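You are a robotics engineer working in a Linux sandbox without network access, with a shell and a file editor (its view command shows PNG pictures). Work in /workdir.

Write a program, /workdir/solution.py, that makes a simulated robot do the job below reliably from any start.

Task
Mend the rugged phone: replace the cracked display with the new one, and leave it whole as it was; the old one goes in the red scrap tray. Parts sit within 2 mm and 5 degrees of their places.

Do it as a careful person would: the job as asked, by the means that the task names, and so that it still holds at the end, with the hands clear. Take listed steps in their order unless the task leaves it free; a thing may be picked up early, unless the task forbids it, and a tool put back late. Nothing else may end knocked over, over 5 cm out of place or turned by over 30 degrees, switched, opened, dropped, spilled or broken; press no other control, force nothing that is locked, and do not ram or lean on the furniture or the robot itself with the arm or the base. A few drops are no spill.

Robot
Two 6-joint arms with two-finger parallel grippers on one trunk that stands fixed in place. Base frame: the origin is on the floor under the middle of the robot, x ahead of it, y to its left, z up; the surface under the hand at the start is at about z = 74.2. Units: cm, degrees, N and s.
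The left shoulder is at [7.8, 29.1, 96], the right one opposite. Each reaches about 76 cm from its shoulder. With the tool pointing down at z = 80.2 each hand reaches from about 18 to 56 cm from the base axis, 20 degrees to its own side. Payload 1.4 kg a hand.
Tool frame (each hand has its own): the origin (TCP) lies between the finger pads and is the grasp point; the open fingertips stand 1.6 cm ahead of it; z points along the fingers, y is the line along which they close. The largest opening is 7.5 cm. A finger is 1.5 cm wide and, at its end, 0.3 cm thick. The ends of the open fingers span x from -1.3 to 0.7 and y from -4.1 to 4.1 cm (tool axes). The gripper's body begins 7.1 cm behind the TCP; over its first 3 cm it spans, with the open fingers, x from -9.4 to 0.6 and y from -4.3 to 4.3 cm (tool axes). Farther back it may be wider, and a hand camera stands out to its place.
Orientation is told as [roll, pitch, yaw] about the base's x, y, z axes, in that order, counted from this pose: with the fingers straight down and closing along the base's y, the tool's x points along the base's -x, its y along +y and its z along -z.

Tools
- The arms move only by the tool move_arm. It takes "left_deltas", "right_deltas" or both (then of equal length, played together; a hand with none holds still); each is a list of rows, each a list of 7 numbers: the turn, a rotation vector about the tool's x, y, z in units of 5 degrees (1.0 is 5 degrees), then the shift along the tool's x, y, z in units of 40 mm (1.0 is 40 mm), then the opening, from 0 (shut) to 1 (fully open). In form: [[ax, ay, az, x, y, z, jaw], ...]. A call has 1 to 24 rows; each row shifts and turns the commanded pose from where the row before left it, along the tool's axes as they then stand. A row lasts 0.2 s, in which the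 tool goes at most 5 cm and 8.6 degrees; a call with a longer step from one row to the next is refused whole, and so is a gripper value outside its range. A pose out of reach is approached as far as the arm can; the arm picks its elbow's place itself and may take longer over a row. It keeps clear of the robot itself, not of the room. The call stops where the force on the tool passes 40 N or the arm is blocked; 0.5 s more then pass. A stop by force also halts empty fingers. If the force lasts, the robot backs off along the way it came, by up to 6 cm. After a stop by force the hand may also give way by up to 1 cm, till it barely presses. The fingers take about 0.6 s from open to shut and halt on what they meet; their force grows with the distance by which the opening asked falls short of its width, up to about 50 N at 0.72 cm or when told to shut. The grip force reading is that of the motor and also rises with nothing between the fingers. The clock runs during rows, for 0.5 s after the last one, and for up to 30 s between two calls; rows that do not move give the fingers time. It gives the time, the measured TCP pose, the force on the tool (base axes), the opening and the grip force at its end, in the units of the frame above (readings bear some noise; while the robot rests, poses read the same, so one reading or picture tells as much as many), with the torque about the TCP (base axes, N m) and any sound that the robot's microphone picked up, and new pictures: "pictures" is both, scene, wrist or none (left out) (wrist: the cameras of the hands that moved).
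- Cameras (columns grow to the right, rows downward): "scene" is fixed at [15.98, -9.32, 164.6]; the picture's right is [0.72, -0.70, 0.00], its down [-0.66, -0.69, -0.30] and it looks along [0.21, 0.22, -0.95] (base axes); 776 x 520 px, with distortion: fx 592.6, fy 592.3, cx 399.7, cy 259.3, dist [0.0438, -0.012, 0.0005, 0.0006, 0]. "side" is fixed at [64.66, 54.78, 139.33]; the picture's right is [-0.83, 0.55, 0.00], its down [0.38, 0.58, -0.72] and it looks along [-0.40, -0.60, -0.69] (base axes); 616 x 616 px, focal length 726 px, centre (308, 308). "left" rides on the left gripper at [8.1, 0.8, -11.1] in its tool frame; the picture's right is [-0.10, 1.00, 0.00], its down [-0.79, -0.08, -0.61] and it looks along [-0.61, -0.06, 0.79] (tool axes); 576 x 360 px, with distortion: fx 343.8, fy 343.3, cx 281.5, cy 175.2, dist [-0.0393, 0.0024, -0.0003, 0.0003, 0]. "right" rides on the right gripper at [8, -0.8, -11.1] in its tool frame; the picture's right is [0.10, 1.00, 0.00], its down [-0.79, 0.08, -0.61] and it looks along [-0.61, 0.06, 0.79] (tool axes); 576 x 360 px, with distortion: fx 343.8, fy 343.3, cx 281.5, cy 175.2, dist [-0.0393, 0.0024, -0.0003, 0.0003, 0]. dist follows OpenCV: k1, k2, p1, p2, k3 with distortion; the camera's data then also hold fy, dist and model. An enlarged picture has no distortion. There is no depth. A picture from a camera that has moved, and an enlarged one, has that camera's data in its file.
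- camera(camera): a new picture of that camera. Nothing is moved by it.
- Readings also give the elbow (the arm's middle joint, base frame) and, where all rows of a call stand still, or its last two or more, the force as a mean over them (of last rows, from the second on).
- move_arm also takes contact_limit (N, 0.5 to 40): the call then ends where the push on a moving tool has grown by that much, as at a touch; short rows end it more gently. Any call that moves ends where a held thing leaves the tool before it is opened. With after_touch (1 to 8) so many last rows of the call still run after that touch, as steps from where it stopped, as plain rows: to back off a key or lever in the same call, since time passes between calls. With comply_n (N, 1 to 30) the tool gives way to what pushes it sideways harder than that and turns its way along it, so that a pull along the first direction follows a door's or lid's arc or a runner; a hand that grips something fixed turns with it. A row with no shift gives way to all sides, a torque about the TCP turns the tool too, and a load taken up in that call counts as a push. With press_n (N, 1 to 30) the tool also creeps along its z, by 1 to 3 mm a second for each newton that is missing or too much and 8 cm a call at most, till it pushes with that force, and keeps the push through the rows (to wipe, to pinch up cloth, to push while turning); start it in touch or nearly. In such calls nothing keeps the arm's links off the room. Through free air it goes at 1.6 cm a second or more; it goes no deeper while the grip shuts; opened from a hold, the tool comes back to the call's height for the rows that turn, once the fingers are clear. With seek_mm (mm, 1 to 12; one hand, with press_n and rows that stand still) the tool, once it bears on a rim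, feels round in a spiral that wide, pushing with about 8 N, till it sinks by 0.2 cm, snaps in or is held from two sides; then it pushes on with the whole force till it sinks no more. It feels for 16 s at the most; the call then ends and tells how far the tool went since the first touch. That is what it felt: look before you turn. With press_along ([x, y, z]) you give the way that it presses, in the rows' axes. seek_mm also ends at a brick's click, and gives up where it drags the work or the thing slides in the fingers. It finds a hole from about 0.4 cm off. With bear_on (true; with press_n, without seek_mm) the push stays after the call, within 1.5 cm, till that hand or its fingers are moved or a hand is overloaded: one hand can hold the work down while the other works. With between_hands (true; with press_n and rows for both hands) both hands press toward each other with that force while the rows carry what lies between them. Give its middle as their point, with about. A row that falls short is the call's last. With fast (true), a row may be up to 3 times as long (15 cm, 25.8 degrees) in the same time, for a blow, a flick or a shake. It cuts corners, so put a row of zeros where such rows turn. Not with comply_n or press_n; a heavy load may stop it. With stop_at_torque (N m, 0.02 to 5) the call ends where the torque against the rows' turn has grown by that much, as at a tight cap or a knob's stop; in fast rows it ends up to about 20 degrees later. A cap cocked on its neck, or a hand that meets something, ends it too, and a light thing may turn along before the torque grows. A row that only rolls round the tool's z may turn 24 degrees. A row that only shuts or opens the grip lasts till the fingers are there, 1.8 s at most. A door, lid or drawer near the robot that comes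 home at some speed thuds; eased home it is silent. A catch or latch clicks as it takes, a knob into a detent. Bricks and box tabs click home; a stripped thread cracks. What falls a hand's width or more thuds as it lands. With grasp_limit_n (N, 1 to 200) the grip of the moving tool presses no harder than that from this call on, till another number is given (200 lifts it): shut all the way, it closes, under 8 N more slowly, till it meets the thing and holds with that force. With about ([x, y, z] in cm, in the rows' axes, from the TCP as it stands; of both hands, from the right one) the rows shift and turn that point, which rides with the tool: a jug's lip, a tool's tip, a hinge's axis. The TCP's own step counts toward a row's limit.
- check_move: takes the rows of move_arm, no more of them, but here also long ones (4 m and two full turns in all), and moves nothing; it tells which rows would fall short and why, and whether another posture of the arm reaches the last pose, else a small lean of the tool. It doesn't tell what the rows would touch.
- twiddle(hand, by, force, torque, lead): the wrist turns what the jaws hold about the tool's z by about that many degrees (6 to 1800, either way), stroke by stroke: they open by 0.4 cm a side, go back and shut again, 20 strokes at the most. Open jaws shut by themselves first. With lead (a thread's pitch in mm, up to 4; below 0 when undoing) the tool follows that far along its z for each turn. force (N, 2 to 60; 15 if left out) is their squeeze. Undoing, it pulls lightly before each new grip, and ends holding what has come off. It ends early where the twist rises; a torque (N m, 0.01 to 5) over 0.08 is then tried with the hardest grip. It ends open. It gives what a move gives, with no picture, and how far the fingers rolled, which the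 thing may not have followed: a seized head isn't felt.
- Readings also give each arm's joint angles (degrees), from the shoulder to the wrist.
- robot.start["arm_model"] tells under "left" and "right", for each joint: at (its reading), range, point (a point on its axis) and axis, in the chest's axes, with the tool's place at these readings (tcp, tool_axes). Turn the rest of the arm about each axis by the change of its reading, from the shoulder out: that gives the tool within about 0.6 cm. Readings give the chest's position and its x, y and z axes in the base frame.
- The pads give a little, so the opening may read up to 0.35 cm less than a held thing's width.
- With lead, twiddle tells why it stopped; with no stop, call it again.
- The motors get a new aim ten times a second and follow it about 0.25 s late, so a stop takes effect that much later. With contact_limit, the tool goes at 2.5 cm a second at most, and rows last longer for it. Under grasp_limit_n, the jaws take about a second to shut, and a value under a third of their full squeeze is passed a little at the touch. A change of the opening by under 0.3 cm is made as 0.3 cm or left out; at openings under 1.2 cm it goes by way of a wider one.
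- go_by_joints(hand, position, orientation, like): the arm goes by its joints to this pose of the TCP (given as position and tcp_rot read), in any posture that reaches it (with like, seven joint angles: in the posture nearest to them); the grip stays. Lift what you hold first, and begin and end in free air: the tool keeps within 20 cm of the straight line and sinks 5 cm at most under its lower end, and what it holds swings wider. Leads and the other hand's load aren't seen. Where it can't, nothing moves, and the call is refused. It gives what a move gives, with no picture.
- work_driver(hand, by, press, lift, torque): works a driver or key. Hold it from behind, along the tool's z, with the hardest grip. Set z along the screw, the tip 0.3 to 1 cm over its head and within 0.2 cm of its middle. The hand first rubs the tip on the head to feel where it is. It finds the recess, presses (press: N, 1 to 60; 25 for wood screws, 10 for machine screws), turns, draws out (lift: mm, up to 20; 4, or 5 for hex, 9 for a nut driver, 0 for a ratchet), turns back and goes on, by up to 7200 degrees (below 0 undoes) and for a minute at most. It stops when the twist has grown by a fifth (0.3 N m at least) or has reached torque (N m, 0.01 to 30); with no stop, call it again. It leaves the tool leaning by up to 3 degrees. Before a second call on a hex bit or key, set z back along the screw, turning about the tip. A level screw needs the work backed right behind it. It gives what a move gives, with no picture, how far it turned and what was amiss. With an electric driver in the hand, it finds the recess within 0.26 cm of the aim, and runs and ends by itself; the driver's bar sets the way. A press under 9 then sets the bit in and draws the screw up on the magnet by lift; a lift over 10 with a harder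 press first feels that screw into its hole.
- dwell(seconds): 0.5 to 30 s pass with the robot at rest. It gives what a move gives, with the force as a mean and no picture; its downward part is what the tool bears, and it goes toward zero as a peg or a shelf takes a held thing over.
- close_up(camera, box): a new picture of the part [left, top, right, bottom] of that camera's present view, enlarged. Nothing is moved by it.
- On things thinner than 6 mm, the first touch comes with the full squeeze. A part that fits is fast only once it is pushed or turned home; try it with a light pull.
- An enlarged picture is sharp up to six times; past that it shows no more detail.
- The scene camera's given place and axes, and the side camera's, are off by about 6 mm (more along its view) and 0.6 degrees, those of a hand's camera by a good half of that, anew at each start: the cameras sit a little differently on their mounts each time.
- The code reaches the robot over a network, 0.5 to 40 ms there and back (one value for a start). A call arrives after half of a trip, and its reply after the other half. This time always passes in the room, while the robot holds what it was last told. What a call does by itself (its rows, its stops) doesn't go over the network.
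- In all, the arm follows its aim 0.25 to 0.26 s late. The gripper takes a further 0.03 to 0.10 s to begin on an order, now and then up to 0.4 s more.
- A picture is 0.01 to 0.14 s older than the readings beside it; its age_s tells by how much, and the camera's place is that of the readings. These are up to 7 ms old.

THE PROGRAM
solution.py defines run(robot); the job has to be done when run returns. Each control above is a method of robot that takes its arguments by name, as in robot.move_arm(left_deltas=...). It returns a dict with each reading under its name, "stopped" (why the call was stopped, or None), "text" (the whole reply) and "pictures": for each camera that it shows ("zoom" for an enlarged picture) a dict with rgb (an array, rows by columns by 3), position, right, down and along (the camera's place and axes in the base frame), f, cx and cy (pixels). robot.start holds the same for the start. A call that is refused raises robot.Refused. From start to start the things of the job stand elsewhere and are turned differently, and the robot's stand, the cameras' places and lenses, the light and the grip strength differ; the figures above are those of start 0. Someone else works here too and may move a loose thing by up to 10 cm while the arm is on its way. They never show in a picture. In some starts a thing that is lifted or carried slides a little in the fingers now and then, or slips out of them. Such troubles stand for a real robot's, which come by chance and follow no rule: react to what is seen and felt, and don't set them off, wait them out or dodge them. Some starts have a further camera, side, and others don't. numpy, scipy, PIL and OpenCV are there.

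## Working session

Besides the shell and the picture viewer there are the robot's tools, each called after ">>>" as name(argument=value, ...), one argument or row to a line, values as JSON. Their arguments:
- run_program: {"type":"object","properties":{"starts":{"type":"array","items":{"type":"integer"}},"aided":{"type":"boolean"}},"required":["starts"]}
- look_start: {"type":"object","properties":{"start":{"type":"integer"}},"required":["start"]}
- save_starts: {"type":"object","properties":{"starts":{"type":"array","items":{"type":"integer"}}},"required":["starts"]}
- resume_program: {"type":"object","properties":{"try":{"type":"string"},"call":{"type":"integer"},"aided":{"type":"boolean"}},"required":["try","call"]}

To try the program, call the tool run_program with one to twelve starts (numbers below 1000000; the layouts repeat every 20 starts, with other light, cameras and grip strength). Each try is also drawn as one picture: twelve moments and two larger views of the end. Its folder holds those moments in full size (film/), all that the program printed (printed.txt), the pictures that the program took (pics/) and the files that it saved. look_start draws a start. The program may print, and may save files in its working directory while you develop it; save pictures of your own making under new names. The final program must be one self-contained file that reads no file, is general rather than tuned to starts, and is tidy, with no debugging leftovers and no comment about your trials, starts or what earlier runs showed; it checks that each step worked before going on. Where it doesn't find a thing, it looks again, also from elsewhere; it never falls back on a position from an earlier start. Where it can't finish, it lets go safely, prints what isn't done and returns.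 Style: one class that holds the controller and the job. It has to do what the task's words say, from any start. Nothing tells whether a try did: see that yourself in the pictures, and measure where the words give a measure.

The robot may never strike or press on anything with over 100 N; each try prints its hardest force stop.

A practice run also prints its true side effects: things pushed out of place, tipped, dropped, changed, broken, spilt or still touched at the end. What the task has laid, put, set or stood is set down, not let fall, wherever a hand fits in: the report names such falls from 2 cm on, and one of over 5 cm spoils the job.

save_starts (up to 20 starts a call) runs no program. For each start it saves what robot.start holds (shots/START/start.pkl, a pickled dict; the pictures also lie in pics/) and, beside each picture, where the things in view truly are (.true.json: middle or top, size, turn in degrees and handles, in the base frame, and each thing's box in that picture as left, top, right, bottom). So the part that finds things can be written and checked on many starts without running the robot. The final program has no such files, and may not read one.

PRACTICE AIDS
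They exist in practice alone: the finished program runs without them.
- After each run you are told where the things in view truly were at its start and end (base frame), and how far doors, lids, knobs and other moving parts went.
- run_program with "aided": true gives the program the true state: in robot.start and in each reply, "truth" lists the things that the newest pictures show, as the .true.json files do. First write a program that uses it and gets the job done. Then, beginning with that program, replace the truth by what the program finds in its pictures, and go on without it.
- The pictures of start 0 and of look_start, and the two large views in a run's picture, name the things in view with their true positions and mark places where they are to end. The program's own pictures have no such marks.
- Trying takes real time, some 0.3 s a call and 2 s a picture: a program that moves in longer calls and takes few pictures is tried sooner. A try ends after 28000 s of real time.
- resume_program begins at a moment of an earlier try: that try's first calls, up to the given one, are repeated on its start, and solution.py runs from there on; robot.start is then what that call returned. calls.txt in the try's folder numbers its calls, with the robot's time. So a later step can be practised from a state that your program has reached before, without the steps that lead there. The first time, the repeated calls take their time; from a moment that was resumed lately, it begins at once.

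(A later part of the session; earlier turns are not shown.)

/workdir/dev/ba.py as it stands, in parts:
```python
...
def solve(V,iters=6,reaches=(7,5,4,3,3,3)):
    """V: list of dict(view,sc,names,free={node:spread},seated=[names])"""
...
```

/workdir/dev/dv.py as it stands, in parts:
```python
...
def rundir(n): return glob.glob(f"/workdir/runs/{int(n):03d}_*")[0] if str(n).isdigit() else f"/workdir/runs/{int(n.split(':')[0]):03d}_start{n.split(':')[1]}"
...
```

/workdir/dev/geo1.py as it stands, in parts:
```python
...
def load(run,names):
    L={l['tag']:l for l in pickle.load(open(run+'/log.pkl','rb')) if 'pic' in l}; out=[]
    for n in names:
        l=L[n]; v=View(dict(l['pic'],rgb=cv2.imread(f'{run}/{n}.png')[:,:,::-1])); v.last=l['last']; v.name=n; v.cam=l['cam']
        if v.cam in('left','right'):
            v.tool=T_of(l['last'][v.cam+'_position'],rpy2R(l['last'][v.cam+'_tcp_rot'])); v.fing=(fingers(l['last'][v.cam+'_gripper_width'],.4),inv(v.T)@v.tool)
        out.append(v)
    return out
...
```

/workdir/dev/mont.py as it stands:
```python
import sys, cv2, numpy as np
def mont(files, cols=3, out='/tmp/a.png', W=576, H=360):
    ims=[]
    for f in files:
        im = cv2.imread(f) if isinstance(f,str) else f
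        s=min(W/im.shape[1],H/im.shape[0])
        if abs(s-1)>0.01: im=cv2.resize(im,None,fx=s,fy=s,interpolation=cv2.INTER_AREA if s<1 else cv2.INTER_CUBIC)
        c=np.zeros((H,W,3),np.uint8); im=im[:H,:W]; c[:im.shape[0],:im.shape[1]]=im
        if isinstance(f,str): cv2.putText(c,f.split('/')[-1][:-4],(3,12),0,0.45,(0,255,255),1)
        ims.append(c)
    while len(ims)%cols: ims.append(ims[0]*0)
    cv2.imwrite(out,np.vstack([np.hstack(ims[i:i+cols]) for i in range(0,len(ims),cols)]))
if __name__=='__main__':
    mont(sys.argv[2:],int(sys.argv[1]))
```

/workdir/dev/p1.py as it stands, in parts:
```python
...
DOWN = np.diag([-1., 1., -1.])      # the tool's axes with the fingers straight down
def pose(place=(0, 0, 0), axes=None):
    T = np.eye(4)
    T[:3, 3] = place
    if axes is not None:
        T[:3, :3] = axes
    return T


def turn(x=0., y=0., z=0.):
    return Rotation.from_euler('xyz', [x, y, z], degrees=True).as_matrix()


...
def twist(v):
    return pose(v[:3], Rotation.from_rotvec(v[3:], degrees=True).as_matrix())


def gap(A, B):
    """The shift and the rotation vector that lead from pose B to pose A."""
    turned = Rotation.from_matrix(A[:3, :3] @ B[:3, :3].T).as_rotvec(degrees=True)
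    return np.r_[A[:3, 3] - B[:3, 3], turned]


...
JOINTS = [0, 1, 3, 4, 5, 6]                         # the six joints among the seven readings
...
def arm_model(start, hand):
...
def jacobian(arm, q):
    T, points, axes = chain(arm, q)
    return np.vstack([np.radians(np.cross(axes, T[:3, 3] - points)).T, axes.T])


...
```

```bash
cd /workdir; grep -E "^\[(41[7-9]|42[0-9]|43[0-3]|47[0-9]|48[0-9]|49[0-2])\]" runs/059_start89/dev.txt | cut -c1-130; cat > /tmp/j.py <<'E'
import sys; sys.path.insert(0,'/workdir/dev')
from dv import *
st=pickle.load(open('/workdir/shots/0/start.pkl','rb')); arm=arm_model(st,'left')
L=[c for c in pickle.load(open(rundir(sys.argv[1])+'/log.pkl','rb'))['calls']]
aim=None
for a,b in zip(L,L[1:]):
    if b['kw'].get('hand')=='left': aim=pose(b['kw']['position'],turn(*b['kw']['orientation'])@DOWN)
    elif 'left_deltas' in b['kw'] and aim is not None:
        for row in b['kw']['left_deltas']: aim=aim@twist(np.r_[np.array(row[3:6])*4,np.array(row[:3])*5])
    if int(sys.argv[2])<=b['n']<=int(sys.argv[3]):
        q0,q1=(np.array(c['rep']['left_joint angles'])[JOINTS] for c in (a,b))
        R=pose(b['rep']['left_position'],turn(*b['rep']['left_tcp_rot'])@DOWN)
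        print(b['n'],'J' if 'hand' in b['kw'] else len(b['kw'].get('left_deltas',[])),R[:3,3],'dq',q1-q0,'lag',np.linalg.solve(jacobian(arm,q1),gap(aim,R)))
E
python3 /tmp/j.py 59:89 416 433;  python3 /tmp/j.py 59:89 472 492
```

```text
[417]    see l fixture s0 0.98 slack[ 0.05  0.04  0.04 -0.07 -0.04  0.01]
[417]    see l near br s0 0.92
[417]   feel near bracket [-0.13  0.34  0.33  0.13  0.06  0.36] hold [-0.33  0.    1.71] TRUE [31.8, 14.9, 77.3] [77.1, 77.5] t1
[420]    see l fixture s0 0.98 slack[ 0.03 -0.13 -0.06  0.1   0.09  0.25]
[420]    see l near br s0 0.86
[424]    see l fixture s0 0.98 slack[-0.04 -0.01 -0.08 -0.02 -0.03  0.  ]
[424]    see l near br s0 0.94
[424]   align near bracket [0. 0.] -> [ 0.01 -0.  ]
[425]   lower near bracket [ 0.08 -0.04  0.19 -0.67 -0.06 -0.06]
[426]    see l fixture s0 0.98 slack[ 0.11  0.07  0.17 -0.12  0.2   0.13]
[426]    see l near br s0 0.94
[426]   sits near bracket False [ 0.2  -0.11  0.36 -0.79 -0.25  0.07] [0] TRUE [32.1, 14.4, 77.3] [77.0, 77.6] t2
[429]    see l fixture s0 0.98 slack[-0.05 -0.09 -0.07  0.23  0.07 -0.02]
[429]    see l near br s0 0.92
[431]    see l fixture s0 0.99 slack[-0.09  0.01 -0.09 -0.03 -0.22 -0.02]
[431]    see l near br s0 0.92
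[431]   align near bracket [0. 0.] -> [-0.04 -0.05]
[432]   lower near bracket [-0.01 -0.06  0.21 -0.54  0.16  0.13]
[433]    see l fixture s0 0.98 slack[ 0.13  0.1   0.16 -0.27  0.22  0.  ]
[433]    see l near br s0 0.97
[433]   sits near bracket False [ 0.13 -0.16  0.37 -0.81 -0.06  0.13] [0] TRUE [32.0, 14.4, 77.3] [77.0, 77.6] t2
[470]    see l fixture s0 0.95 slack[-0.08  0.1  -0.1  -0.16 -0.1  -0.19]
[470]    see l bezel s0 0.98
[473]    see l fixture s0 0.97 slack[ 0.03 -0.05 -0.01  0.11 -0.02  0.03]
[473]    see l bezel s0 0.98
[475]    see l fixture s0 0.96 slack[ 0.   -0.04  0.01  0.02  0.01 -0.12]
[475]    see l bezel s0 0.98
[475]   align bezel [-0.06  0.  ] -> [-0.03  0.03]
[476]   lower bezel [-0.23  0.07  0.18  0.2   0.01 -0.16]
[477]    see l fixture s0 0.94 slack[ 0.03  0.09  0.22 -0.16  0.32  0.07]
[477]    see l bezel s0 0.98
[477]   sits bezel False [-0.21 -0.02  0.42  0.03 -0.32 -0.09] [0] TRUE [37.8, 14.5, 77.4] [77.0, 77.8] t0
[480]    see l fixture s0 0.95 slack[-0.    0.05 -0.12 -0.05 -0.2  -0.08]
[480]    see l bezel s0 0.98
[480]   align bezel [-0.06  0.  ] -> [-0.04 -0.06]
[481]   lower bezel [-0.11 -0.06  0.3   0.14  0.1  -0.01]
[482]    see l fixture s0 0.87 slack[-0.03 -0.03  0.14  0.05  0.18  0.2 ]
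[482]    see l bezel s0 0.98
[482]   sits bezel False [-0.14 -0.02  0.45  0.19 -0.08  0.18] [0] TRUE [37.8, 14.5, 77.4] [77.0, 77.8] t0
[485]    see l fixture s0 0.93 slack[-0.06 -0.02 -0.11  0.01 -0.31 -0.27]
[485]    see l bezel s0 0.97
[485]   align bezel [0.01 0.  ] -> [-0.03 -0.06]
[486]   lower bezel [-0.14 -0.09  0.32 -0.1   0.12 -0.31]
[487]    see l fixture s0 0.89 slack[0.02 0.03 0.12 0.01 0.23 0.24]
[487]    see l bezel s0 0.96
[487]   sits bezel False [-0.12 -0.11  0.45 -0.09 -0.11 -0.06] [0] TRUE [37.8, 14.4, 77.4] [77.0, 77.8] t0
[490]    see l fixture s0 0.94 slack[ 0.05 -0.   -0.09 -0.08 -0.14 -0.33]
[490]    see l bezel s0 0.95
[490]   align bezel [-0.13  0.  ] -> [-0.08 -0.01]
[491]   lower bezel [-0.13 -0.03  0.36  0.07  0.21 -0.16]
[492]    see l fixture s0 0.87 slack[ 0.    0.04  0.08 -0.03  0.19  0.36]
[492]    see l bezel s0 0.97
[492]   sits bezel False [-0.13 -0.05  0.44  0.04  0.02  0.2 ] [0] TRUE [37.8, 14.5, 77.4] [77.0, 77.8] t0
416 6 [31.08 13.87 78.73] dq [ 0.1  1.3  0.1 -0.1  0.1  0. ] lag [-0.02  1.38 -0.08  0.04 -0.03  0.08]
418 3 [31.36 13.38 79.34] dq [ 0.4 -0.7 -0.7  0.6 -0.3  0.2] lag [ 0.54 -1.69 -0.9   0.46 -0.73  0.92]
419 J [31.37 13.36 79.17] dq [-0.1  0.3  0.1 -0.5 -0.2 -0.1] lag [ 0.07  1.22 -0.22 -0.85 -0.87  0.14]
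421 J [31.51 13.2  79.23] dq [-0.1 -0.1 -0.1 -0.3 -0.4 -0.4] lag [ 0.05 -0.21 -0.01 -0.72 -0.85 -0.73]
422 J [31.31 13.36 79.24] dq [ 0.   0.   0.   0.5  0.1 -0.1] lag [ 0.02 -0.21 -0.16  0.76 -0.07  0.09]
423 J [31.43 13.32 79.24] dq [ 0.   0.   0.  -0.2  0.   0.2] lag [ 0.02 -0.27 -0.06 -0.96 -0.02  1.12]
425 7 [31.3  13.37 78.74] dq [ 0.   0.9  0.1 -0.4  0.   0. ] lag [-0.    2.07 -0.01  0.32  0.09  0.03]
427 2 [31.46 13.37 79.35] dq [ 0.2 -1.1 -0.2  0.8  0.7  0.2] lag [ 0.67 -1.58 -0.89  0.66  0.85  0.93]
428 J [31.33 13.31 79.17] dq [-0.1  0.3  0.1 -0.2 -0.6 -0.1] lag [ 0.1   1.16 -0.09  0.1  -0.92 -1.  ]
430 J [31.38 13.2  79.27] dq [ 0.  -0.1 -0.1 -0.1 -0.3  0. ] lag [ 0.04 -0.13 -0.02 -0.99 -0.84 -0.  ]
432 7 [31.22 13.31 78.75] dq [ 0.   1.   0.  -0.2  0.   0. ] lag [0.02 2.07 0.08 0.11 0.   0.02]
472 J [33.57 13.41 79.18] dq [ 0.   0.   0.  -0.3 -0.1 -0.3] lag [-0.06 -0.27 -0.13  0.2  -1.17 -1.  ]
474 J [33.53 13.31 79.18] dq [ 0.   0.   0.   0.  -0.3 -0.1] lag [-0.   -0.34  0.   -0.06 -0.96 -0.97]
476 8 [33.12 13.48 78.55] dq [ 0.   1.2  0.2  0.  -0.2  0.1] lag [ 0.05  2.09 -0.12 -0.09  0.18 -0.03]
478 3 [33.52 13.45 79.14] dq [-0.3 -0.7 -0.7  0.8 -0.1 -0.3] lag [-0.47 -1.74 -0.92  0.76 -0.89 -0.67]
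479 J [33.5  13.5  78.94] dq [ 0.1  0.3  0.1 -0.3  0.3  0.4] lag [-0.05  1.06 -0.08  0.12  0.91  0.95]
481 7 [33.23 13.46 78.57] dq [ 0.2  0.7  0.   0.  -0.1  0.1] lag [-0.17  2.24  0.04 -0.09  0.14 -0.11]
483 3 [33.42 13.53 79.1 ] dq [-0.3 -0.8 -0.2  0.5 -0.2 -0.6] lag [-0.57 -1.64 -1.18  0.63 -0.96 -0.79]
484 J [33.57 13.46 78.86] dq [ 0.1  0.3  0.1 -0.7  0.3  0.3] lag [-0.07  0.96 -0.09 -0.91  1.05  0.86]
486 6 [33.27 13.46 78.57] dq [ 0.   0.6  0.1  0.1 -0.4  0. ] lag [-0.03  2.32 -0.09 -0.11  0.42  0.07]
488 3 [33.63 13.55 79.18] dq [-0.1 -1.1 -0.2  0.5  0.4 -0.4] lag [-0.46 -1.74  0.27 -0.52  0.68 -0.62]
489 J [33.47 13.42 78.97] dq [ 0.1  0.3  0.1 -0.2 -0.1  0.6] lag [-0.19  1.12 -0.12  0.13  0.12  0.79]
491 7 [33.23 13.48 78.58] dq [ 0.1  0.8  0.  -0.1 -0.2  0.1] lag [ 0.    2.37 -0.05  0.03  0.17 -0.04]
```

```bash
cd /workdir; ls runs/059_start89 | grep -E "v04[4-9]|v05[0-4]" | tr '\n' ' '; rm -f /tmp/a.png; python3 - <<'E'
import sys; sys.path.insert(0,'/workdir/dev')
from dv import *
ims=[]
for c in (465,467,475,477,480,482,485,487,490,502,509,511):
    try: im=cv2.imread(f'/workdir/runs/059_start89/v{c:04d}.png')[40:240,120:440]
    except Exception as e: continue
    im=cv2.resize((255*(im/255)**.6).astype(np.uint8),None,fx=1.8,fy=1.8,interpolation=cv2.INTER_CUBIC); cv2.putText(im,str(c),(3,12),0,.45,(0,255,255),1); ims.append(im)
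mont(ims,3,W=576,H=360)
E
```

```text
v0443.png v0448.png v0450.png v0457.png v0462.png v0465.png v0470.png v0473.png v0475.png v0477.png v0480.png v0482.png v0485.png v0487.png v0490.png v0492.png v0494.png v0500.png v0502.png v0504.png v0507.png v0509.png v0511.png v0513.png v0515.png v0519.png v0523.png v0525.png v0532.png v0539.png v0543.png v0546.png v0549.png [ WARN:0@0.281] global loadsave.cpp:275 findDecoder imread_('/workdir/runs/059_start89/v0467.png'): can't open/read file: check file path/integrity
```

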